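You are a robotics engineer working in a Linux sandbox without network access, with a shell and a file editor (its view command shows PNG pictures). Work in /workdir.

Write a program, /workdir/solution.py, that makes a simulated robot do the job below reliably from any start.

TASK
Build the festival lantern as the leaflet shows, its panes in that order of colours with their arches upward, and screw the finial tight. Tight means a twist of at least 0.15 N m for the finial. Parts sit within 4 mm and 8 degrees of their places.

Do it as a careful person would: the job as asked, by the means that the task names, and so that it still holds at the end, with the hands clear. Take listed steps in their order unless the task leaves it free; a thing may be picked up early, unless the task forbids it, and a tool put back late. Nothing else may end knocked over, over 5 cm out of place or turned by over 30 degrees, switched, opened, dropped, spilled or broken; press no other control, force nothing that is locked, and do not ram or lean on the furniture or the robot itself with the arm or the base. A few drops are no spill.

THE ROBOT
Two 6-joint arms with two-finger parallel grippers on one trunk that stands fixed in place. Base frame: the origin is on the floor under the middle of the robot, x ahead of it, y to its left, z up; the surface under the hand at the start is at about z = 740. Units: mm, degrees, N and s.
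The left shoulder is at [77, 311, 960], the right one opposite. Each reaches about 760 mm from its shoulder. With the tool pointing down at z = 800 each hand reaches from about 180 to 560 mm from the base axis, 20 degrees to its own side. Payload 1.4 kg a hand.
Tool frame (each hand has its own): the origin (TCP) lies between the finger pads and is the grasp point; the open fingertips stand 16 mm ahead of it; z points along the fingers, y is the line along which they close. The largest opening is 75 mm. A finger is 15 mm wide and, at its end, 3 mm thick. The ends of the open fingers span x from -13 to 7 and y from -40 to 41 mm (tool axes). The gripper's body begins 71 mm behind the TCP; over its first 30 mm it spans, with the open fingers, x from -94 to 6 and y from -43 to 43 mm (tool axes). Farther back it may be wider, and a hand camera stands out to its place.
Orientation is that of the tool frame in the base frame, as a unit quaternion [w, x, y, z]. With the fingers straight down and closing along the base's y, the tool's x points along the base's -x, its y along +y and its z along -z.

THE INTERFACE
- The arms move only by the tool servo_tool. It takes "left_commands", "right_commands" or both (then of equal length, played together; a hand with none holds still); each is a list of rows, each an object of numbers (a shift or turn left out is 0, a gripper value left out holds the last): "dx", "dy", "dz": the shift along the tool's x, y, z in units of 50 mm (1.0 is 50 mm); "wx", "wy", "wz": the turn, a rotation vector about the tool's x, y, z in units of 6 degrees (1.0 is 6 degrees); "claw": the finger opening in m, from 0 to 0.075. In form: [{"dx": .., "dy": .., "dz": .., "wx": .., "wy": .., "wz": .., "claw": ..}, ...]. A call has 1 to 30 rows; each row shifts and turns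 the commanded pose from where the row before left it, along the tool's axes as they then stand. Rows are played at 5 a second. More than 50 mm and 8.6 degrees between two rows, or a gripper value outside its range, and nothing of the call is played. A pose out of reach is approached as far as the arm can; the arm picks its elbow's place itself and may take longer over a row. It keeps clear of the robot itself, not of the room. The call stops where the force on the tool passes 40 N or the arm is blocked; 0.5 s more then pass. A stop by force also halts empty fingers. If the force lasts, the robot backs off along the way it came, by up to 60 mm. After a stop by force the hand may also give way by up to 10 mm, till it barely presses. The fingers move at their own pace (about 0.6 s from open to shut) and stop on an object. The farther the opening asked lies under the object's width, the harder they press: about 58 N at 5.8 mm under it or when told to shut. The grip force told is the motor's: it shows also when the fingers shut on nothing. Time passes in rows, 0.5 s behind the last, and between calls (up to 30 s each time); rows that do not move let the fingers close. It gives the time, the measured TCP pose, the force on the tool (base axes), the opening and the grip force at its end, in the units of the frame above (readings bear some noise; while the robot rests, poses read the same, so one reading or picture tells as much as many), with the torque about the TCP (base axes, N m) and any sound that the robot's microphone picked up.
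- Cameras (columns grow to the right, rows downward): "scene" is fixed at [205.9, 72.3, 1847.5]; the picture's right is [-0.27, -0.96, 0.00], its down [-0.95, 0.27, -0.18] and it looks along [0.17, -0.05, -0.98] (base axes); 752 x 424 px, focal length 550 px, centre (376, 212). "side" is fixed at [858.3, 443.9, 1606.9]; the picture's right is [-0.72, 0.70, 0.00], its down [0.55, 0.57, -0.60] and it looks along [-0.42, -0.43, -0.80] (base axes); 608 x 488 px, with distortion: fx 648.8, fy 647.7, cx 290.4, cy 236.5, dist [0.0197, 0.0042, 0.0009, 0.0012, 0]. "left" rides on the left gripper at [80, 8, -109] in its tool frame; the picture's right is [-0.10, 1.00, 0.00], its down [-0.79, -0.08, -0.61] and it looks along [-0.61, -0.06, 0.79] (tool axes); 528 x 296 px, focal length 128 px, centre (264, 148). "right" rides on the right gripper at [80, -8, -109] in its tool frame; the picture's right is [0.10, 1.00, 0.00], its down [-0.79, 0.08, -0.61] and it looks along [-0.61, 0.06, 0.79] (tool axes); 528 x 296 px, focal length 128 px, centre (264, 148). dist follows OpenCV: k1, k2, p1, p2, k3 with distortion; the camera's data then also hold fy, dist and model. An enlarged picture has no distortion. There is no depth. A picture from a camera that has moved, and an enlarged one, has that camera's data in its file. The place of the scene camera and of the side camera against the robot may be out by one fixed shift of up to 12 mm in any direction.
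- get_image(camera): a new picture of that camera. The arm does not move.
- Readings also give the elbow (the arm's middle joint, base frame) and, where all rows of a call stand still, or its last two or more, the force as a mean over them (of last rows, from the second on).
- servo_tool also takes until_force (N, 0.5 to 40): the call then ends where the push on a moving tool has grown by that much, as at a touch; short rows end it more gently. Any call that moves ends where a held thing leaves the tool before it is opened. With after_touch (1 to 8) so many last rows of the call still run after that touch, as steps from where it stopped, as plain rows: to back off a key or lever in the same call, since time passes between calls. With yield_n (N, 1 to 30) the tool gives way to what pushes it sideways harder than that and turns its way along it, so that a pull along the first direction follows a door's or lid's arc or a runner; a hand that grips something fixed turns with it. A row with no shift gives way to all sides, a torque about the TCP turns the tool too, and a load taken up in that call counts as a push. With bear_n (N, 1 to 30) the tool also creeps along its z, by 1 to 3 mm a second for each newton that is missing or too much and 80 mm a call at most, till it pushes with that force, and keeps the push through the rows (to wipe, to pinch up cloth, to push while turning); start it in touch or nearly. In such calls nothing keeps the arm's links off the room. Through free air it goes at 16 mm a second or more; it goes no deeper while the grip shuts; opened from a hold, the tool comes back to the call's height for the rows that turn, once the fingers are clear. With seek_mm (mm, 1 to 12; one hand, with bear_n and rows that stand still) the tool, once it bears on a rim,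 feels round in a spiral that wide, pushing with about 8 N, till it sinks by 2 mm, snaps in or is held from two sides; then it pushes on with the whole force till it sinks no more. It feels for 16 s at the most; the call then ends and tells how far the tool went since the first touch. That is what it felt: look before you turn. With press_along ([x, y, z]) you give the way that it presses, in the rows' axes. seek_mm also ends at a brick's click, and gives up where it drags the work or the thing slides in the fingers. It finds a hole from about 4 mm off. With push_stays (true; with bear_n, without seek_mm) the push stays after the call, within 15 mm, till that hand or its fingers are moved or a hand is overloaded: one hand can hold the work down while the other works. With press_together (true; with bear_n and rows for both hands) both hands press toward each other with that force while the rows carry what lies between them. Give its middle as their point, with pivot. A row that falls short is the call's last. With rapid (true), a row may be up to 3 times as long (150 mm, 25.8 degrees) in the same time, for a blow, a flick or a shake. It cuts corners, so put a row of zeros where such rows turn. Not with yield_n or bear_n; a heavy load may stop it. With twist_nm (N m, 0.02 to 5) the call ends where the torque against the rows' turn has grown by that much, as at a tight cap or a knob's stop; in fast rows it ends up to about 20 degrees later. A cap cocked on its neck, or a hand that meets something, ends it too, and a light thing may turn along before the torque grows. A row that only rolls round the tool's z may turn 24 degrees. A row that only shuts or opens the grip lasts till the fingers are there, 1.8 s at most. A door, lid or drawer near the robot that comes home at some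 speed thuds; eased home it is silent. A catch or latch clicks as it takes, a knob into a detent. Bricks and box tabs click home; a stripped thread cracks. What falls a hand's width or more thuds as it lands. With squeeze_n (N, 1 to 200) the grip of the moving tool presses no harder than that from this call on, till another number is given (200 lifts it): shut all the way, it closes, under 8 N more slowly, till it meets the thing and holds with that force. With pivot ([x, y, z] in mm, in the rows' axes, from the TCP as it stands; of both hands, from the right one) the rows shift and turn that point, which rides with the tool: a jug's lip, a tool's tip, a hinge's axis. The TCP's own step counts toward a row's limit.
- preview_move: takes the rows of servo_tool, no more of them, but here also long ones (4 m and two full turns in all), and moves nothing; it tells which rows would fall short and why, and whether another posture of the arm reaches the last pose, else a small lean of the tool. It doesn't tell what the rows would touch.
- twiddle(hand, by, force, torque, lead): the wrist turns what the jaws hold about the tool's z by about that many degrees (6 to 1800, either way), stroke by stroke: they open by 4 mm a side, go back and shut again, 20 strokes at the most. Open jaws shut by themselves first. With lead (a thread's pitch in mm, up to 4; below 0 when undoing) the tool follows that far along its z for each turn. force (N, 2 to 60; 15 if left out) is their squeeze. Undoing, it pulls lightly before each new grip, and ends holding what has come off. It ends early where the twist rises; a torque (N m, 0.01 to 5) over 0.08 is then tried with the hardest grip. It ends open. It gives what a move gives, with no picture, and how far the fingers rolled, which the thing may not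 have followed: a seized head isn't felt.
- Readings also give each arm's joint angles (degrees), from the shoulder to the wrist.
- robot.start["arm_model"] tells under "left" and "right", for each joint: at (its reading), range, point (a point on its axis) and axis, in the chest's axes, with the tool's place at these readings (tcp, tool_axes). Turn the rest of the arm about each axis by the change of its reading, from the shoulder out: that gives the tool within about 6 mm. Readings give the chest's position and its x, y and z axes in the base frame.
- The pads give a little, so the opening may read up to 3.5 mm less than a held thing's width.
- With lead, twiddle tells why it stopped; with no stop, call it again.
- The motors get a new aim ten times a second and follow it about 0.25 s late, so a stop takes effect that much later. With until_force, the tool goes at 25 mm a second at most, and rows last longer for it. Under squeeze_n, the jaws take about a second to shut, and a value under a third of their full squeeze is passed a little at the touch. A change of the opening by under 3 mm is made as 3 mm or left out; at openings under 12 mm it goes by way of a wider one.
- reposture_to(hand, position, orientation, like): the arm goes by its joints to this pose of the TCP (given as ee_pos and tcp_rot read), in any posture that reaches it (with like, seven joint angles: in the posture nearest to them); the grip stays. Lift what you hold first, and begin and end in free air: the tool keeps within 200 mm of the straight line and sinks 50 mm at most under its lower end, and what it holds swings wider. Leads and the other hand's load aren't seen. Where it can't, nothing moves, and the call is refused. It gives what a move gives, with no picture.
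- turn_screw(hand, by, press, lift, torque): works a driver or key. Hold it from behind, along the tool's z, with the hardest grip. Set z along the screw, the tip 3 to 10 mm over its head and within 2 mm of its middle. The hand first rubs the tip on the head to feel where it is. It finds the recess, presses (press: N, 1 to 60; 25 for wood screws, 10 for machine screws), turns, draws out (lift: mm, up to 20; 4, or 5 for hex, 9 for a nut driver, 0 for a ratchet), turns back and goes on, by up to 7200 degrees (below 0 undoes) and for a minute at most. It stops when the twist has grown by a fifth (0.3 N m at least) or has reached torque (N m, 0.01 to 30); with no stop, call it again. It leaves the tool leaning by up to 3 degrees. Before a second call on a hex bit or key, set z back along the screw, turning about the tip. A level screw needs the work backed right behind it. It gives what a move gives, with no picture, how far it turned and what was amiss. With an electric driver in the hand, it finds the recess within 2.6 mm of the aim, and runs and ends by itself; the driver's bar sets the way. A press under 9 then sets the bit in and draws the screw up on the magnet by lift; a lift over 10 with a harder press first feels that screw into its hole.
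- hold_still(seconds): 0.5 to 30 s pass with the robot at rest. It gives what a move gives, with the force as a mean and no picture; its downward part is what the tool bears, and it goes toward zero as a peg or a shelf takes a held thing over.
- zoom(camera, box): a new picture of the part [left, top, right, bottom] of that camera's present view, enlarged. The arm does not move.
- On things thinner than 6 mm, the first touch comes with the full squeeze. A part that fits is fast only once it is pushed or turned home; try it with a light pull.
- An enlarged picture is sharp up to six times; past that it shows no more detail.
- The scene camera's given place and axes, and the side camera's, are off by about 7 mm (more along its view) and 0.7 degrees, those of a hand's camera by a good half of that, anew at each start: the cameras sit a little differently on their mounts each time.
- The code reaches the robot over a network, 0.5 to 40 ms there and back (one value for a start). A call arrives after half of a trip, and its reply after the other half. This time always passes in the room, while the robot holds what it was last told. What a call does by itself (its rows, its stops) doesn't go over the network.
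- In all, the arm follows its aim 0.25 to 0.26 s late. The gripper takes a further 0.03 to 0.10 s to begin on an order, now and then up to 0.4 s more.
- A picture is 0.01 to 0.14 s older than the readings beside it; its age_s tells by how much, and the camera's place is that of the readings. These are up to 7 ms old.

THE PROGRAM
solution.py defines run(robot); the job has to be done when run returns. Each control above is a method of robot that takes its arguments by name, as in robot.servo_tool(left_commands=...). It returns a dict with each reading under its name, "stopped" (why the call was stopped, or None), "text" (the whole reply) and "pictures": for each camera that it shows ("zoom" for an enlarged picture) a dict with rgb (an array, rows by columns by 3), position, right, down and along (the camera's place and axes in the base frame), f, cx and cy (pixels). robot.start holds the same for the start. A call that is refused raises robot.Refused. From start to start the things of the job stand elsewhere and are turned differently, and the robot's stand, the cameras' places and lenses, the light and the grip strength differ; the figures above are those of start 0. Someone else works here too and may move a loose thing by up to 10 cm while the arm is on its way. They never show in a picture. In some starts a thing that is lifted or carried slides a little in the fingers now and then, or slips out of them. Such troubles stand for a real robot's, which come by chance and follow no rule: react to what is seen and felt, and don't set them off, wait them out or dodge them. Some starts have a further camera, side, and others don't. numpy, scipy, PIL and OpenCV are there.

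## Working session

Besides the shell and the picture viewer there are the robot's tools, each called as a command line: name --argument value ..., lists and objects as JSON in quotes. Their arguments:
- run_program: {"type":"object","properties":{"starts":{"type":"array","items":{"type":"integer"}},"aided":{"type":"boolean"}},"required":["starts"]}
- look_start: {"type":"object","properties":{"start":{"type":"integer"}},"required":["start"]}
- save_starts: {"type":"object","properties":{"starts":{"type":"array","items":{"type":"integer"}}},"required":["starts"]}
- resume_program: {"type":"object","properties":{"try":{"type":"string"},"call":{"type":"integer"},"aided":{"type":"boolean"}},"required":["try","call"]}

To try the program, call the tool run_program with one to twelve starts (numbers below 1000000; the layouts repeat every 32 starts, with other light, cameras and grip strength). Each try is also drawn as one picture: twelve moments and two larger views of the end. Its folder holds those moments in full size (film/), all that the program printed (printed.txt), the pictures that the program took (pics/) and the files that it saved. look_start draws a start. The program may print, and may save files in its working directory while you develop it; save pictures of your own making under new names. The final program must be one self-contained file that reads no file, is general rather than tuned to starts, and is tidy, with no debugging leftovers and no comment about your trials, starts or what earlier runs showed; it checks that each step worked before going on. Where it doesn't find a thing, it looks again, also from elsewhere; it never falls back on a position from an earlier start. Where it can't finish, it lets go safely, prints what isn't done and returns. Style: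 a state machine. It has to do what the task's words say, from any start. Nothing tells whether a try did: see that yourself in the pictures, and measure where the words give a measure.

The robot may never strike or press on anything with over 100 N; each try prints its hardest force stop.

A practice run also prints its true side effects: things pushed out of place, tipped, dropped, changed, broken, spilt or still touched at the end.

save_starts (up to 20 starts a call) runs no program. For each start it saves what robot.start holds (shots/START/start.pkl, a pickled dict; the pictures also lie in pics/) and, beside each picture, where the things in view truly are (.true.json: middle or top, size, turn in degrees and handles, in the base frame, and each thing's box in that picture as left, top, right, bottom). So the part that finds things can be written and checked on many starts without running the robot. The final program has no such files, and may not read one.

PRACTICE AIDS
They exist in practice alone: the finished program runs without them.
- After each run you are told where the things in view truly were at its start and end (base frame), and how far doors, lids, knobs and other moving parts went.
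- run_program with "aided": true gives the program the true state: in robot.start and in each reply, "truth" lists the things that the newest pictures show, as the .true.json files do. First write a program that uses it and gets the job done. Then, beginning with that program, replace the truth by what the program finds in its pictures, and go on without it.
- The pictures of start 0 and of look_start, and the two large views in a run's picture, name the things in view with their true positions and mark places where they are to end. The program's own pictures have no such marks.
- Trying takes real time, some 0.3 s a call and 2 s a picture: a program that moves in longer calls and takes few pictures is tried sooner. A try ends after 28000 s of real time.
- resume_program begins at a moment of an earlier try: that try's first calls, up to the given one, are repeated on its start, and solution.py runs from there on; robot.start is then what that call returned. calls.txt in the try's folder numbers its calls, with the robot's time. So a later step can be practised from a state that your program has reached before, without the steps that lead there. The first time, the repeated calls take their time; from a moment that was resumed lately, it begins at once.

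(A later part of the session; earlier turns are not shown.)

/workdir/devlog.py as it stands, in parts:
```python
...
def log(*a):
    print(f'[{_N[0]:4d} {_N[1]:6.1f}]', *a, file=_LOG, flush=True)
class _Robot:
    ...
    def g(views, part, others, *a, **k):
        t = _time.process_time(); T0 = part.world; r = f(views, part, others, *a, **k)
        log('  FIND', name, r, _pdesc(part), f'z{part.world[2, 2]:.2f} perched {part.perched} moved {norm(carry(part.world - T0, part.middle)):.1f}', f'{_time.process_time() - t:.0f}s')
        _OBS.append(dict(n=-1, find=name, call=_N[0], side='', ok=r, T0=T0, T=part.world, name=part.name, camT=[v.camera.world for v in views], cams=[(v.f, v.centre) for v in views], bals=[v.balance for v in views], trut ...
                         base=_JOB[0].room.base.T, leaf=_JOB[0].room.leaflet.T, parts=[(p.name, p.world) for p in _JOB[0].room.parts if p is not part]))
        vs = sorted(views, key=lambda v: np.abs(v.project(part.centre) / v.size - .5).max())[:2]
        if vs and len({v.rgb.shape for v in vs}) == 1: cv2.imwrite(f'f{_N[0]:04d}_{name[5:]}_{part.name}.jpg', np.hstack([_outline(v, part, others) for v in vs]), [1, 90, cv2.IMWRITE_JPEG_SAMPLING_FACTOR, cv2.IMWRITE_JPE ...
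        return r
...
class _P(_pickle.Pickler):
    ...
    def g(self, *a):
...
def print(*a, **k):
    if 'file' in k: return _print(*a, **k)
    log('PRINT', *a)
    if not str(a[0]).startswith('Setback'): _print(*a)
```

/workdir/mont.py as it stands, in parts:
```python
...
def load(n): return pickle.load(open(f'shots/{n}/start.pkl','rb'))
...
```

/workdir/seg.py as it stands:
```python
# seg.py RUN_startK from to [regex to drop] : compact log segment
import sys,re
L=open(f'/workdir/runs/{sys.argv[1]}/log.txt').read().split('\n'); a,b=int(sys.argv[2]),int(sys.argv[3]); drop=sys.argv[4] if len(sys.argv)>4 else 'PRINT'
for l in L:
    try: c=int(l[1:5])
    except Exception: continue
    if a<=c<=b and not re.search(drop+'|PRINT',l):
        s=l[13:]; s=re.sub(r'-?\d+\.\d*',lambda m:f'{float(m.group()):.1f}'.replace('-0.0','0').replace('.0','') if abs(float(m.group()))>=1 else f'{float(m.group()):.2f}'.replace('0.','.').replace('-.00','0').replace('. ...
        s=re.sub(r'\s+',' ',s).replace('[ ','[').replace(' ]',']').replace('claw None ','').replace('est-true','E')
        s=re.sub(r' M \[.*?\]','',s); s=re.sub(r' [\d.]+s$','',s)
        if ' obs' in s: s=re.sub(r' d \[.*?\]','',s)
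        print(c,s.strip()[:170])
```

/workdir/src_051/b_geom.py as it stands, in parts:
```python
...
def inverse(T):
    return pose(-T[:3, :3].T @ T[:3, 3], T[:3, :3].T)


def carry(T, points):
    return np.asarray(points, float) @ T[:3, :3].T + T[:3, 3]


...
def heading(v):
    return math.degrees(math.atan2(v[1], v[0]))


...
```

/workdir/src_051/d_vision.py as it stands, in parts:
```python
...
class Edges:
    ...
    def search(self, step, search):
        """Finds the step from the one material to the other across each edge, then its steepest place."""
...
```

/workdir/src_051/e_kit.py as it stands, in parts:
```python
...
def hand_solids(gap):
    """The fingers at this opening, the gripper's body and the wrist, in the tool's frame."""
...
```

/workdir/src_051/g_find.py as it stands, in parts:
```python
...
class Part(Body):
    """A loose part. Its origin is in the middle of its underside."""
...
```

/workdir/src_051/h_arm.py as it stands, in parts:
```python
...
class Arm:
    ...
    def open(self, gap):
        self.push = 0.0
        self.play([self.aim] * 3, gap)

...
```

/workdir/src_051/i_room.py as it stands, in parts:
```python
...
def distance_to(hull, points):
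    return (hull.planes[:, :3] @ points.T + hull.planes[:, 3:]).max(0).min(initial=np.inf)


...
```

```bash
cd /workdir && export OMP_NUM_THREADS=1 OPENBLAS_NUM_THREADS=1 && cat dev.py | head -40; cat > lean2.py <<'EOF'
from dev import *
import sys,re,glob,pickle
def vec(s): return np.array([float(x) for x in s.split()])
for run in sys.argv[1:]:
  for d in sorted(glob.glob(f'/workdir/runs/{run}_*')):
    try: O={o['n']:o for o in pickle.load(open(d+'/obs.pkl','rb')) if o['n']>0}
    except Exception as e: continue
    L=open(d+'/log.txt').read().split('\n'); n=0; loose=False; last=None
    for i,l in enumerate(L):
        m=re.search(r' obs(\d+) ',l)
        if m: n=int(m[1])
        if 'STATE fetch' in l: loose=False
        m=re.search(r'play (\w) n\d+ claw (\S+) .*tcp \[(.*?)\] err \[(.*?)\].* F \[(.*?)\] M \[(.*?)\] gap (\S+) g(\S+)',l)
        if m:
            if "'squeeze_n': 3.0" in l: loose=True
            if m[2]=='18.0':
                o=O[n]; out=[]
                pill=[(p[1]) for p in o['parts'] if p[0]=='pillar' and p[1][2,3]>10]
                for mm in (last,m):
                    T=o['tool'].copy(); T[:3,3]=vec(mm[3]); gap=round(float(mm[7]))
                    ds=[]
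                    for P in pill:
                        pts=carry(inverse(T)@P,Part('pillar').skin)
                        ds.append((min(distance_to(h,pts) for h in hand_solids(gap)),round(heading(P[:3,3]))))
                    out.append('%.1f@%d'%min(ds) if ds else '-')
                j=next(k for k in range(i,len(L)) if 'STATE check' in L[k]); k=next(k for k in range(j+1,len(L)) if 'STATE ' in L[k] or k==len(L)-1)
                blk='\n'.join(L[i-1:k+1]); bad='SETBACK' in blk or 'DOUBTFUL' in blk or 'thud' in blk
                R=o['tool'][:3,:3]
                if loose or bad: print(d[-12:],l[1:5],m[1],'loose' if loose else 'firm ',vec(last[3]).round(),out,f'tilt {np.degrees(np.arccos(-R[2,2])):.0f} gap {last[7]} F {last[5]}','BAD' if bad else '')
            last=m
EOF
python3 lean2.py 045 048 049 051 2>&1 | cut -c1-170
```

```text
import os, pickle, json, glob, sys, time
_src=''.join(open(f).read() for f in sorted(glob.glob('/workdir/src/*.py')))
open('/tmp/core.py','w').write(_src)
exec(compile(_src,'/tmp/core.py','exec'))
np.set_printoptions(precision=2, suppress=True, linewidth=200)
ORIGIN={0:(465,-30),1:(465,20),2:(465,-80),3:(565,70),4:(465,-30),5:(465,20),6:(515,20),7:(515,-80),8:(465,-80),9:(415,-30),10:(465,-30),11:(515,20),12:(565,70),13:(465,20),14:(515,-80),15:(565,-30),16:(465,20),17:(515,20),18:(465,20),19:(515,20),20:(465,20),21:(515,-80),22:(515,-30),23:(465,20)}
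def origin(n): return np.array([*ORIGIN[n%32],749.])
def q2R(q): return Rotation.from_quat([q[1],q[2],q[3],q[0]]).as_matrix()
def loadpic(f):
    c=json.load(open(f[:-4]+'.json')); c['rgb']=cv2.imread(f)[:,:,::-1].copy(); return c
def cam_pose(c):
    u,_,v=np.linalg.svd(np.array([c['right'],c['down'],c['along']],float).T); return pose(c['position'],u@v)
def overlay(view,scene,scale=2,match=None,spacing=3,only=None):
    im=cv2.resize(view.rgb[:,:,::-1],None,fx=scale,fy=scale,interpolation=cv2.INTER_CUBIC)
    eye=view.camera.world[:3,3]
    for b in only or scene:
        if not b.solids: continue
        loc,d=view.outline(b,spacing); P=carry(b.world,loc); px=view.project(P); i=np.flatnonzero(view.inside(px))
        if not len(i): continue
        al=unit(view.project(P[i]+.01*d[i]@b.world[:3,:3].T)-px[i]); n=al[:,::-1]*[1,-1]
        dep,_,_=view.cast(scene,np.r_[px[i]-.004*n,px[i]+.004*n]); ok=np.abs(dep.reshape(2,-1).min(0)-np.linalg.norm(P[i]-eye,axis=1))<1.2
        for p in px[i][ok]:
            q=np.round((p+.5)*scale-.5).astype(int); im[q[1]:q[1]+1,q[0]:q[0]+1]=(0,255,0)
    if match:
        for e in match.edges:
            if e.view is view:
                for p,w,m in zip(e.found,e.weight,e.misses()):
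                    if w>.3 and abs(m)>1.5: cv2.circle(im,tuple(np.round((p+.5)*scale-.5).astype(int)),1,(0,0,255),-1)
    return im
def sheet(ims,nc,out):
    H=max(i.shape[0] for i in ims); W=max(i.shape[1] for i in ims)
    ims=[cv2.copyMakeBorder(i,0,H-i.shape[0],0,W-i.shape[1],0) for i in ims]
    while len(ims)%nc: ims.append(ims[0]*0)
    cv2.imwrite(out,np.vstack([np.hstack(ims[i:i+nc]) for i in range(0,len(ims),nc)]))
def stocked():
    s=fixtures()+[Body('pillar',SOLIDS['pillar'],T.copy()) for T in PILLAR_STANDS]
    return s+[Body(c,SOLIDS[c],T.copy()) for c,T in zip(['pink','blue','blue','green','green','pink'],PANE_STANDS)]
def wide_of(run,o):
    "the wide picture that belongs to an observation record"
    best=None
045_start100  645 l firm  [-273. -467.  249.] ['362.6@-149', '174.7@150'] tilt 44 gap 18.3 F -0.5 -0.7 -0.5 BAD
045_start100  761 l firm  [-34. -45. 135.] ['20.8@-150', '181.0@150'] tilt 34 gap 18.2 F  1.2  0.2 -0.1 BAD
045_start100  974 l firm  [-56.   9. 136.] ['18.4@150', '167.3@90'] tilt 19 gap 18.3 F  0.8 -0.4  0.  BAD
045_start100 1014 l loose [ 54.  -4. 103.] ['8.7@-30', '8.6@-30'] tilt 35 gap 4.3 F -2.9  1.5  2.9 BAD
045_start101  541 l loose [ 22. -50. 107.] ['12.3@-90', '13.1@-30'] tilt 24 gap 6.2 F -0.8  0.1  6.8 
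045_start101  549 l firm  [ 20. -50. 138.] ['20.4@-90', '170.1@90'] tilt 22 gap 18.2 F  0.4 -0.2 -1.2 BAD
Traceback (most recent call last):
  File "/workdir/lean2.py", line 26, in <module>
    j=next(k for k in range(i,len(L)) if 'STATE check' in L[k]); k=next(k for k in range(j+1,len(L)) if 'STATE ' in L[k] or k==len(L)-1)
StopIteration
```

```bash
cd /workdir && export OMP_NUM_THREADS=1 OPENBLAS_NUM_THREADS=1 && sed -i "s/if m\[2\]=='18.0':/if m[2]=='18.0' and 'STATE release' in L[i-1]+L[i-2]:/" lean2.py && python3 lean2.py 045 048 049 051 2>&1 | cut -c1-170
```

```text
045_start100 1014 l loose [ 54.  -4. 103.] ['8.7@-30', '8.6@-30'] tilt 35 gap 4.3 F -2.9  1.5  2.9 BAD
045_start101  541 l loose [ 22. -50. 107.] ['12.3@-90', '13.1@-30'] tilt 24 gap 6.2 F -0.8  0.1  6.8 
045_start102  559 l loose [ 25. -48. 108.] ['14.0@-30', '13.4@-30'] tilt 25 gap 5.7 F -1.6  1.4  2.9 
045_start102  613 l loose [ 54.   3. 107.] ['14.1@30', '12.4@30'] tilt 26 gap 6.5 F -3.4 -0.9  1.2 
045_start102  840 l firm  [ 28.  51. 105.] ['11.9@30', '11.6@30'] tilt 20 gap 3.4 F  1.  -0.3  6.8 BAD
045_start103  597 l loose [ 53.  -4. 103.] ['6.8@-30', '3.7@30'] tilt 48 gap 6.4 F -2.3  0.6  2.3 
045_start103  906 r firm  [-28.  50. 106.] ['8.5@150', '8.1@150'] tilt 39 gap 3.2 F  0.2 -0.5  3.2 BAD
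045_start104  605 l loose [ 53.  -3. 106.] ['9.6@-30', '9.2@-30'] tilt 36 gap 4.3 F -3.2  0.8  1.4 
045_start105  546 r firm  [ 31. -49. 103.] ['8.2@-89', '8.3@-89'] tilt 39 gap 3.4 F -0.3  0.4  2.4 BAD
045_start107 1056 l loose [46.  5. 68.] ['-2.4@30', '-6.0@30'] tilt 39 gap 4.1 F -0.1 -1.5  0.3 BAD
/045_start97  463 l loose [ 24. -47. 105.] ['13.8@-90', '13.2@-30'] tilt 22 gap 4.3 F -1.7  2.5  0.9 
/045_start98  687 l loose [ 54.  -5. 108.] ['7.6@-30', '8.0@-30'] tilt 38 gap 7.6 F -3.   1.   2.2 
048_start109  482 l loose [ 25. -46. 106.] ['13.7@-29', '13.7@-29'] tilt 24 gap 5.5 F -2.   1.4  4.5 
048_start109  879 l firm  [-32.  48. 105.] ['12.1@150', '11.1@150'] tilt 21 gap 3.1 F  0.3 -0.4  8.8 BAD
048_start110  598 l loose [ 53.  -4. 104.] ['8.6@-30', '6.7@29'] tilt 43 gap 6.6 F -3.1  0.6  0.8 
048_start112  570 l loose [ 22. -50. 109.] ['11.9@-90', '12.7@-90'] tilt 23 gap 6.2 F 0.  0.8 5.3 
048_start113  607 l loose [ 23. -45. 104.] ['13.2@-30', '11.5@-30'] tilt 27 gap 7.0 F -2.3  1.8  2.3 
048_start113  676 l loose [ 54.  -3. 105.] ['8.7@-30', '9.0@-30'] tilt 38 gap 5.6 F -3.   1.5  3.2 
048_start114  518 l loose [ 25. -46. 105.] ['12.9@-30', '12.9@-90'] tilt 22 gap 4.6 F -2.   1.9  1.2 
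048_start115  553 l loose [ 24. -46. 107.] ['14.0@-30', '12.3@-30'] tilt 26 gap 6.6 F 0.4 0.8 4.4 
048_start115  595 l loose [ 52.   3. 105.] ['14.1@30', '12.6@30'] tilt 26 gap 6.3 F -2.8 -0.4  0.9 
048_start115  844 l firm  [-25.  51. 108.] ['7.9@90', '8.7@90'] tilt 33 gap 3.3 F  0.9 -1.3  3.3 BAD
048_start116  482 l loose [ 24. -48. 105.] ['13.7@-90', '13.6@-90'] tilt 23 gap 4.6 F -2.   2.6  3.1 
048_start117  563 l loose [ 51.  -3. 108.] ['8.3@-30', '9.0@-30'] tilt 45 gap 5.9 F 0.2 0.4 2.4 
048_start118  561 l loose [ 29. -43. 104.] ['9.3@-29', '10.1@-29'] tilt 39 gap 6.6 F -2.6  3.   1.5 
048_start118  607 l loose [ 53.  -2. 105.] ['10.3@-30', '9.9@30'] tilt 37 gap 5.5 F -0.5 -0.3  1.8 
048_start119  481 l loose [ 24. -47. 107.] ['14.2@-30', '12.8@-30'] tilt 22 gap 4.1 F -2.   1.5  1.6 
049_start129  536 l loose [ 24. -47. 109.] ['14.9@-30', '14.6@-90'] tilt 22 gap 4.2 F -0.9  2.1  1.7 
049_start131  495 l loose [ 51.  -4. 105.] ['8.7@-30', '8.7@-30'] tilt 38 gap 6.1 F -3.7  0.5  2.6 
049_start131  584 l loose [ 29. -44. 106.] ['9.9@-30', '9.9@-30'] tilt 37 gap 5.5 F -2.6  2.3  2.  
049_start131 1330 l firm  [-58.  -2. 106.] ['1.2@151', '5.1@151'] tilt 1 gap 3.2 F -0.2  0.9  2.9 BAD
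049_start132  608 l loose [ 55.  -2. 105.] ['9.6@-30', '8.6@-30'] tilt 35 gap 4.0 F -1.7  0.   2.3 
049_start133  512 l loose [ 21. -47. 106.] ['11.5@-90', '13.5@-90'] tilt 25 gap 6.0 F -2.9  1.6  4.7 
049_start134  517 l loose [ 26. -51. 108.] ['14.2@-90', '13.3@-30'] tilt 25 gap 5.8 F  0.3 -0.2  4.5 
049_start134  567 l loose [ 52.   3. 106.] ['13.4@-30', '13.1@-30'] tilt 27 gap 6.8 F -3.5  0.6  2.3 
049_start134  782 l firm  [-101.  348.   92.] ['242.2@90', '241.7@90'] tilt 20 gap 3.1 F -0.2  0.7  7.3 BAD
049_start134 1396 l loose [ 53.   0. 104.] ['11.3@-30', '11.7@-30'] tilt 26 gap 6.9 F -1.2 -1.5  4.2 
049_start135  631 l loose [ 53.  -3. 105.] ['7.3@30', '5.3@30'] tilt 47 gap 6.1 F -2.2 -0.2  1.7 BAD
049_start136  570 l loose [ 53.  -4. 105.] ['8.5@-30', '9.4@-30'] tilt 35 gap 4.3 F -1.5  0.8  1.5 
049_start143  978 r loose [ 52.   2. 104.] ['9.4@30', '8.9@-30'] tilt 43 gap 6.6 F -0.7 -0.1  2.6 
051_start162  624 l loose [ 54.  -3. 106.] ['9.6@-30', '9.7@-30'] tilt 38 gap 7.7 F -1.2  1.7  4.9 BAD
051_start163  713 l loose [ 52.  -2. 105.] ['10.1@-30', '9.9@-30'] tilt 38 gap 6.2 F -3.1  0.8  2.2 
051_start163  790 l loose [ 30. -44. 104.] ['8.8@-30', '8.8@-30'] tilt 38 gap 5.5 F -0.1 -0.2  4.6 
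051_start164  625 l loose [ 56.  -2. 109.] ['10.0@-30', '9.5@-30'] tilt 32 gap 4.0 F -1.1  1.   4.  
051_start166  555 l loose [ 27. -50. 108.] ['13.6@-30', '13.2@-30'] tilt 24 gap 5.8 F -0.8  0.2  2.9 
051_start166  601 l loose [ 53.   2. 104.] ['13.4@-30', '12.6@-30'] tilt 26 gap 7.0 F -3.1  0.6  3.1 
051_start171  545 l loose [ 24. -46. 106.] ['13.8@-30', '13.7@-30'] tilt 27 gap 6.3 F -2.5  1.8  1.6 
051_start171  595 l loose [ 52.   5. 106.] ['12.7@30', '12.3@30'] tilt 26 gap 6.3 F -3.   0.4  2.1 BAD
051_start172  530 l loose [ 55.  -5. 104.] ['7.6@-30', '7.7@-30'] tilt 38 gap 6.6 F -2.9  0.8  2.3 
051_start172  607 l loose [ 30. -44. 103.] ['8.5@-30', '9.8@-30'] tilt 37 gap 5.9 F -0.5 -0.2  4.  
051_start174  580 l loose [ 52.  -5. 105.] ['7.1@-30', '8.4@-30'] tilt 43 gap 6.2 F -2.7  2.1  1.5 
051_start177  514 l loose [ 24. -45. 104.] ['13.1@-29', '11.3@-29'] tilt 27 gap 7.0 F -2.   1.6  2.3 
051_start177  564 l loose [ 52.  -2. 104.] ['10.0@-29', '10.6@-29'] tilt 37 gap 5.4 F -3.2  0.6  0.2 
051_start181  628 l loose [ 53.  -3. 103.] ['6.9@30', '2.8@30'] tilt 47 gap 6.2 F -3.4  0.5  1.3 
051_start182  675 l loose [ 28. -44. 104.] ['10.5@-29', '10.9@-29'] tilt 39 gap 7.0 F -2.5  2.4  0.9 
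051_start182  759 l loose [ 55.  -4. 106.] ['8.6@-30', '10.5@-30'] tilt 36 gap 5.5 F -4.3  1.   1.1 
```

```bash
cd /workdir && grep -aE "STATE|FIND|take |SETBACK" runs/051_start162/log.txt | awk '{n=$1; gsub(/\[/,"",n); if (n=="") n=$2; if (n+0>=636) print}' | sed -E 's/ +/ /g' | cut -c1-200 | head -120
```

```text
[ 636 668.1] FIND find_near False green [57.53 1.39 16.17] ax[-0.07 -0.02] | est-true [26.48 51.37 0.17] tilt 3 z1.00 perched False moved 0.0 2s
[ 636 668.1] STATE search green sb2.0 rt1356
[ 645 677.9] FIND find_part True green [90.09 -9.41 7.59] ax[55.38 12.51] | est-true [-1.35 -0.02 1.82] tilt 99 z-0.13 perched True moved 93.8 1s
[ 645 677.9] STATE examine green sb2.0 rt1369
[ 651 690.5] FIND find_near True green [90.62 -9.47 7.23] ax[55.39 12.15] | est-true [-0.81 -0.35 1.07] tilt 99 z-0.14 perched True moved 1.0 1s
[ 651 690.5] STATE choose green sb2.0 rt1385
[ 651 690.5] STATE examine green sb2.0 rt1385
[ 657 698.4] FIND find_near False pillar [-56.97 33.18 15.95] ax[-0.12 -0.01] | est-true [-54.08 -1.83 37.96] tilt 80 z1.00 perched False moved 0.0 2s
[ 657 698.4] STATE search green sb3.0 rt1395
[ 665 707.6] FIND find_part True pillar [ 205.49 -175.68 -1.83] ax[-41.68 -39.32] | est-true [ 0.94 -0.05 0.18] tilt 90 z0.00 perched False moved 339.6 2s
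[ 665 707.6] STATE examine green sb3.0 rt1410
[ 671 720.7] FIND find_near True pillar [ 205.63 -175.68 -1.27] ax[-41.67 -39.33] | est-true [ 1.09 -0.06 0.84] tilt 90 z0.00 perched False moved 0.7 1s
[ 671 720.7] STATE choose green sb3.0 rt1423
[ 671 720.7] STATE examine green sb3.0 rt1423
[ 677 729.6] FIND find_near False pillar [ 57.77 -32.33 16.07] ax[-0.07 -0.06] | est-true [56.71 32.61 0.08] tilt 0 z1.00 perched False moved 0.0 2s
[ 677 729.6] STATE search green sb4.0 rt1442
[ 685 739.0] FIND find_part True pillar [-37.99 30.28 23.13] ax[ 16.04 -55. ] | est-true [ 1.85 0.4 -7.86] tilt 80 z0.00 perched False moved 93.7 2s
[ 685 739.0] STATE examine green sb4.0 rt1453
[ 691 752.2] FIND find_near True pillar [-37.71 29.86 21.43] ax[ 13.91 -54.62] | est-true [ 0.15 0.33 -0.04] tilt 80 z0.18 perched True moved 8.0 2s
[ 691 752.2] STATE choose green sb4.0 rt1468
[ 691 752.2] STATE examine green sb4.0 rt1468
[ 697 762.7] FIND find_near True pillar [-47.8 51.44 40.21] ax[ 52.91 -19.42] | est-true [ 4.14 -1.52 -0.34] tilt 80 z-0.18 perched True moved 50.6 2s
[ 697 762.7] STATE choose green sb4.0 rt1482
[ 697 762.7] STATE plan pillar sb4.0 rt1482
[ 697 762.7] take r at [-48. 51. 40.] tilt15 w9 c7.4 q[ 38. 57. 61. 64. 105. 55.] | put r at [-103. -454. -2.] tilt22 w9 c2.3 q[-35. 40. 105. 35. 112. 85.]
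[ 697 762.7] STATE fetch pillar sb4.0 rt1506
[ 709 790.9] SETBACK fetch the fingers have missed the pillar
[ 709 790.9] STATE recover pillar sb5.0 rt1528
[ 709 790.9] STATE examine pillar sb5.0 rt1528
[ 715 796.7] FIND find_near True pillar [47.75 17.89 20.85] ax[-53.23 18.4 ] | est-true [ 0.51 -0.09 -0.42] tilt 80 z0.18 perched True moved 2.9 2s
[ 715 796.7] STATE choose pillar sb5.0 rt1542
[ 715 796.7] STATE plan pillar sb5.0 rt1542
[ 715 796.7] take r at [48. 18. 21.] tilt38 w14.4 c20.2 q[ 50. 42. 112. 7. 122. -112.] | put r at [ 58. -32. 16.] tilt42 w14.4 c10.1 q[ 22. 30. 106. 2. 91. 1.]
[ 715 796.7] STATE fetch pillar sb5.0 rt1568
[ 730 827.9] FIND find_in_hand True pillar [47.29 17.39 39.38] ax[-53.13 18.55] | est-true [ 0.13 -0.45 -0.69] tilt 80 z0.19 perched False moved 0.6 0s
[ 730 827.9] STATE carry pillar sb5.0 rt1600
[ 740 846.6] STATE fit pillar sb5.0 rt1626
[ 754 854.3] FIND find_in_hand True pillar [ 57.77 -31.73 16.15] ax[1.49 0.27] | est-true [0.15 0.52 0.13] tilt 2 z1.00 perched False moved 0.6 0s
[ 754 854.3] STATE release pillar sb5.0 rt1651
[ 763 861.4] STATE check pillar sb5.0 rt1669
[ 769 861.4] STATE choose pillar sb5.0 rt1674
[ 769 861.4] STATE plan pillar sb5.0 rt1675
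[ 769 861.4] take r at [ 206. -176. -1.] tilt34 w14.4 c3.9 q[ -6. 61. 68. 27. 66. -44.] | put r at [ 0. 67. 16.] tilt56 w14.4 c7.7 q[ 55. 53. 85. 35. 145. -99.]
[ 769 861.4] STATE fetch pillar sb5.0 rt1683
[ 784 881.0] FIND find_in_hand True pillar [ 205.81 -174.04 17.24] ax[-41.95 -39.03] | est-true [1.01 0.86 0.35] tilt 90 z0.00 perched False moved 0.2 0s
[ 784 881.0] STATE carry pillar sb5.0 rt1703
[ 790 896.8] FIND find_in_hand True pillar [-1.04 70.79 47.31] ax[-0.71 -0.15] | est-true [-0.7 -0.34 -1.69] tilt 0 z1.00 perched False moved 0.3 0s
[ 790 896.8] STATE fit pillar sb5.0 rt1723
[ 794 899.4] FIND find_in_hand True pillar [-0.96 66.23 36.62] ax[-1.18 0.28] | est-true [-2.05 1.49 4.61] tilt 0 z1.00 perched False moved 6.6 0s
[ 807 906.1] FIND find_in_hand True pillar [-1.01 67.49 29.39] ax[ 1.01 -0.36] | est-true [-2.08 1.16 3.38] tilt 2 z1.00 perched False moved 0.5 0s
[ 820 912.5] FIND find_in_hand True pillar [-1.06 67.45 29.77] ax[ 1.01 -0.98] | est-true [-2.13 1.54 3.75] tilt 2 z1.00 perched False moved 0.4 0s
[ 842 924.1] FIND find_in_hand True pillar [-1.97 68.02 30.63] ax[0.14 0.09] | est-true [-1.84 1.1 3.63] tilt 1 z1.00 perched False moved 0.3 0s
[ 854 931.7] SETBACK fit the pillar does not go home
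[ 854 931.7] STATE recover pillar sb6.0 rt1825
[ 856 935.1] STATE plan pillar sb6.0 rt1831
[ 856 935.1] take r at [ 206. -174. -1.] tilt34 w14.4 c4.0 q[ -6. 61. 67. 27. 66. -44.] | put r at [-0. 67. 16.] tilt60 w14.4 c17.8 q[ 55. 56. 85. 30. 150. -100.]
[ 856 935.1] STATE carry pillar sb6.0 rt1831
[ 859 936.5] STATE fit pillar sb6.0 rt1834
[ 869 942.3] FIND find_in_hand True pillar [ 0.16 64.81 31.39] ax[-0.32 0.34] | est-true [-2.14 1.12 3.39] tilt 1 z1.00 perched False moved 0.2 0s
[ 873 944.1] FIND find_in_hand True pillar [-3.95 69.17 30.88] ax[ 1.8 -0.85] | est-true [-2.29 1.38 2.85] tilt 1 z1.00 perched False moved 1.3 0s
[ 877 946.3] FIND find_in_hand True pillar [-2.06 68.21 28.51] ax[-0.45 0.33] | est-true [-2.48 1.52 2.51] tilt 1 z1.00 perched False moved 0.3 0s
[ 881 948.2] FIND find_in_hand True pillar [-1.65 67.03 30.21] ax[-1.24 0.77] | est-true [-1.8 1.74 3.2 ] tilt 1 z1.00 perched False moved 0.2 0s
[ 885 950.1] FIND find_in_hand True pillar [-2.88 69.06 31.1 ] ax[ 0.3 -0.25] | est-true [-2.61 1.83 3.1 ] tilt 1 z1.00 perched False moved 0.8 0s
[ 889 951.9] FIND find_in_hand True pillar [-4.06 70.04 30.58] ax[ 1.88 -1.39] | est-true [-2.32 1.76 2.53] tilt 1 z1.00 perched False moved 1.2 0s
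[ 893 954.2] FIND find_in_hand True pillar [ 2.14 66.23 32.18] ax[-2.56 1.24] | est-true [-2.22 1.38 3.11] tilt 2 z1.00 perched False moved 0.2 0s
[ 897 956.3] FIND find_in_hand True pillar [ 0.4 67.24 26.32] ax[-3.46 1.63] | est-true [-1.8 1.75 4.2 ] tilt 2 z1.00 perched False moved 0.6 0s
[ 901 958.9] FIND find_in_hand True pillar [-2.97 68.27 29.87] ax[ 1.38 -0.6 ] | est-true [-2.69 1.71 2.86] tilt 2 z1.00 perched False moved 1.1 0s
[ 914 965.8] FIND find_in_hand True pillar [ 0.6 67.69 29.41] ax[-0.36 0.01] | est-true [-1.73 1.7 3.41] tilt 1 z1.00 perched False moved 0.2 0s
[ 933 975.6] FIND find_in_hand True pillar [-0.31 64.22 30.96] ax[-0.14 -0.21] | est-true [-1.43 1.03 2.96] tilt 1 z1.00 perched False moved 0.1 0s
[ 940 979.1] FIND find_in_hand True pillar [-0.94 67.95 24.62] ax[ 0.19 -0.64] | est-true [-1.76 1.36 3.62] tilt 1 z1.00 perched False moved 0.1 0s
[ 944 981.7] FIND find_in_hand True pillar [-0.08 67.72 19.67] ax[-0.4 -0.35] | est-true [-1.45 1.39 3.66] tilt 1 z1.00 perched False moved 0.3 0s
[ 948 984.2] FIND find_in_hand True pillar [ 0.31 67.66 19.38] ax[-0.79 -0.28] | est-true [-1.42 1.4 3.38] tilt 1 z1.00 perched False moved 0.1 0s
[ 948 984.2] SETBACK fit the pillar does not go home
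[ 948 984.2] STATE recover pillar sb7.0 rt1983
[ 950 987.9] STATE plan pillar sb7.0 rt1989
[ 950 987.9] take r at [ 206. -174. -1.] tilt34 w14.4 c4.0 q[ -6. 61. 67. 27. 66. -44.] | put r at [-130. -180. 0.] tilt64 w14.4 c8.5 q[-29. 46. 120. 48. 32. 51.]
[ 950 987.9] STATE carry pillar sb7.0 rt2012
[ 956 1009.7] FIND find_in_hand True pillar [-130.97 -181.08 19.77] ax[0.73 0.68] | est-true [-1.29 -1.46 2.76] tilt 2 z1.00 perched False moved 0.1 0s
[ 956 1009.7] STATE fit pillar sb7.0 rt2039
[ 960 1013.8] STATE release pillar sb7.0 rt2045
[ 962 1016.6] STATE check pillar sb7.0 rt2049
[ 962 1016.6] STATE examine pillar sb7.5 rt2049
[ 968 1026.3] FIND find_near True pillar [-160.25 -270.22 9.22] ax[17.26 54.63] | est-true [0.72 4.32 1.21] tilt 90 z-0.00 perched False moved 60.8 2s
[ 968 1026.3] STATE choose pillar sb7.5 rt2064
[ 968 1026.3] STATE plan pillar sb7.5 rt2064
[ 968 1026.3] take r at [-160. -270. 9.] tilt20 w14.4 c2.7 q[ 19. 33. 123. 34. 107. -51.] | put r at [ 1. 66. 16.] tilt70 w14.4 c1.5 q[ 45. 36. 129. -51. 122. 14.]
[ 968 1026.3] STATE fetch pillar sb7.5 rt2077
[ 983 1047.3] FIND find_in_hand True pillar [-158.56 -270.97 33.39] ax[17.52 54.44] | est-true [0.64 3.39 3.18] tilt 90 z-0.06 perched False moved 0.2 0s
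[ 983 1047.3] STATE carry pillar sb7.5 rt2098
[ 995 1062.0] FIND find_in_hand True pillar [ 4.65 67.67 45.47] ax[-3.4 -0.12] | est-true [-1.49 -0.45 4.38] tilt 177 z1.00 perched False moved 1.3 0s
[ 995 1062.0] STATE fit pillar sb7.5 rt2125
[1009 1071.9] FIND find_in_hand True pillar [ 2.02 67.69 27.83] ax[2.86 0.31] | est-true [-0.34 -0.02 4.76] tilt 177 z1.00 perched False moved 0.2 0s
[1027 1083.9] FIND find_in_hand True pillar [-0.08 66.92 19.95] ax[1.4 0.5] | est-true [-0.79 0.38 3.93] tilt 178 z1.00 perched False moved 0.4 0s
[1033 1087.3] FIND find_in_hand True pillar [-0.38 66.8 20.09] ax[4.41 0.84] | est-true [-0.3 -0.42 3.93] tilt 176 z1.00 perched False moved 0.1 0s
[1033 1087.3] SETBACK fit the pillar does not go home
[1033 1087.3] STATE recover pillar sb8.5 rt2193
[1035 1092.1] STATE plan pillar sb8.5 rt2197
[1035 1092.1] SETBACK plan the pillar cannot be put anywhere as it is held
[1035 1092.1] STATE recover pillar sb9.5 rt2202
[1037 1099.4] STATE plan pillar sb9.5 rt2208
[1037 1099.4] SETBACK plan the pillar cannot be put anywhere as it is held
[1037 1099.4] STATE recover pillar sb10.5 rt2213
[1039 1106.7] STATE plan pillar sb10.5 rt2219
[1039 1106.7] SETBACK plan the pillar cannot be put anywhere as it is held
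[1039 1106.7] STATE recover pillar sb11.5 rt2226
[1041 1114.1] STATE plan pillar sb11.5 rt2232
[1041 1114.1] SETBACK plan the pillar cannot be put anywhere as it is held
[1041 1114.1] STATE recover pillar sb12.5 rt2237
[1043 1121.5] STATE plan pillar sb12.5 rt2243
[1043 1121.5] SETBACK plan the pillar cannot be put anywhere as it is held
[1043 1121.5] STATE recover pillar sb13.5 rt2248
[1045 1128.8] STATE plan pillar sb13.5 rt2253
[1045 1128.8] SETBACK plan the pillar cannot be put anywhere as it is held
[1045 1128.8] STATE give_up pillar sb14.5 rt2259
[1049 1139.6] STATE finish pillar sb14.5 rt2273
```

```bash
cd /workdir && ls runs/051_start162/f*.jpg | tr '\n' ' ' | sed 's#runs/051_start162/##g'; python3 seg.py 051_start162 784 808 | cut -c1-200; python3 - <<'EOF'
import cv2,numpy as np
d='/workdir/runs/051_start162/'
ims=[cv2.imread(d+f) for f in ('f0794_in_hand_pillar.jpg','f0948_in_hand_pillar.jpg','f0968_near_pillar.jpg','f0983_in_hand_pillar.jpg')]
W=max(i.shape[1] for i in ims)
cv2.imwrite('/workdir/v/a.png',np.vstack([cv2.copyMakeBorder(i,0,0,0,W-i.shape[1],0) for i in ims]))
EOF
```

```text
f0010_part_bead.jpg f0010_part_candle.jpg f0010_part_dome.jpg f0010_part_finial.jpg f0010_part_holder.jpg f0010_part_ring.jpg f0039_near_holder.jpg f0045_near_pillar.jpg f0107_near_candle.jpg f0239_in_hand_pillar.jpg f0378_near_pillar.jpg f0388_near_pillar.jpg f0531_in_hand_pink.jpg f0636_near_green.jpg f0645_part_green.jpg f0651_near_green.jpg f0657_near_pillar.jpg f0665_part_pillar.jpg f0671_near_pillar.jpg f0677_near_pillar.jpg f0685_part_pillar.jpg f0691_near_pillar.jpg f0697_near_pillar.jpg f0715_near_pillar.jpg f0730_in_hand_pillar.jpg f0754_in_hand_pillar.jpg f0784_in_hand_pillar.jpg f0790_in_hand_pillar.jpg f0794_in_hand_pillar.jpg f0807_in_hand_pillar.jpg f0820_in_hand_pillar.jpg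 f0842_in_hand_pillar.jpg f0869_in_hand_pillar.jpg f0873_in_hand_pillar.jpg f0877_in_hand_pillar.jpg f0881_in_hand_pillar.jpg f0885_in_hand_pillar.jpg f0889_in_hand_pillar.jpg f0893_in_hand_pillar.jpg f0897_in_hand_pillar.jpg f0901_in_hand_pillar.jpg f0914_in_hand_pillar.jpg f0933_in_hand_pillar.jpg f0940_in_hand_pillar.jpg f0944_in_hand_pillar.jpg f0948_in_hand_pillar.jpg f0956_in_hand_pillar.jpg f0968_near_pillar.jpg f0983_in_hand_pillar.jpg f0995_in_hand_pillar.jpg f1009_in_hand_pillar.jpg f1027_in_hand_pillar.jpg f1033_in_hand_pillar.jpg 784 FIND find_in_hand True pillar [205.8 -174 17.2] ax[-42 -39] | E [1 .86 .35] tilt 90 z0 perched False moved .20
784 STATE carry pillar sb5 rt1703
785 play l n25 tcp [-281.2 598.2 254.4] err [.03 .21 -.99] .29 F [.90 .40 .30] gap 74.9 g0
787 play r n39 tcp [-9.4 74 129.6] err [.97 1.8 -.61] .23 F [.20 -.10 0] gap 13.7 g30.8
789 obs206 r tcp [-11.6 76 129.7] sup 581/.72
789 pillar [-.99 70.7 47] ax[-.73 -.12] | E [-.66 -.37 -2] tilt 0 moved [-.43 .02 -.01 0 .33 0] sup 46/.55
790 FIND find_in_hand True pillar [-1 70.8 47.3] ax[-.71 -.15] | E [-.70 -.34 -1.7] tilt 0 z1 perched False moved .30
790 STATE fit pillar sb5 rt1723
791 play r n6 tcp [-10.7 71.5 112.9] err [.59 .93 -.69] .44 F [.40 -.30 -.60] gap 13.7 g30.9
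793 obs207 r tcp [-10.5 70.8 112.8] sup 582/.72
793 pillar [.64 65.4 30.3] ax[-1.1 .04] | E [-.39 -.60 -1.7] tilt 0 moved [-.42 0 -.04 .01 .33 0] sup 42/.50
794 FIND find_in_hand True pillar [-.96 66.2 36.6] ax[-1.2 .28] | E [-2 1.5 4.6] tilt 0 z1 perched False moved 6.6
795 play r n3 tcp [-8.5 70.8 107.7] err [.56 .75 -.23] .42 F [-.60 .30 .80] gap 13.7 g31
797 obs208 r tcp [-8.7 70.8 108] sup 637/.75
797 pillar [-.97 66.4 31] ax[.20 .16] | E [-1.8 1.6 4] tilt 1 moved [.51 .06 -.68 .09 -.37 0] sup 62/.70
798 play r n3 tcp [-7.6 70.9 106] err [.81 .11 4.4] 1.4 F [-2.1 -.50 3.5] gap 13.9 g31.4
800 obs209 r tcp [-7.7 71.4 106.7] sup 615/.72
800 pillar [.43 66.7 30] ax[-.04 .36] | E [-1.6 1.1 4] tilt 2 moved [.96 -.03 .17 .02 -.80 0] sup 56/.63
801 play r n2 tcp [-8.4 71.2 108.1] err [.82 .26 -1.8] .36 F [.60 .40 -.70] gap 13.9 g31.9
803 obs210 r tcp [-8.1 70.9 106.9] sup 610/.73
803 pillar [-.96 66.8 29.9] ax[.70 -.10] | E [-2.3 .67 3.8] tilt 2 moved [1.1 .09 -.42 .03 -.88 .01] sup 58/.64
804 play r n3 tcp [-7.5 70.7 105.1] err [.69 .33 3.8] 1.3 F [-2.3 .10 4.4] gap 13.7 g31.5
806 obs211 r tcp [-7.9 71.3 106.3] sup 580/.72
806 pillar [.13 66.8 29.7] ax[.10 .17] | E [-1.8 .96 3.7] tilt 2 moved [.48 -.03 .22 -.01 -.40 0] sup 50/.56
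807 FIND find_in_hand True pillar [-1 67.5 29.4] ax[1 -.36] | E [-2.1 1.2 3.4] tilt 2 z1 perched False moved .50
808 play r n3 tcp [-7.8 71.6 107.1] err [.41 1.8 -2.1] .73 F [-1.8 .90 .60] gap 13.7 g31.1
```

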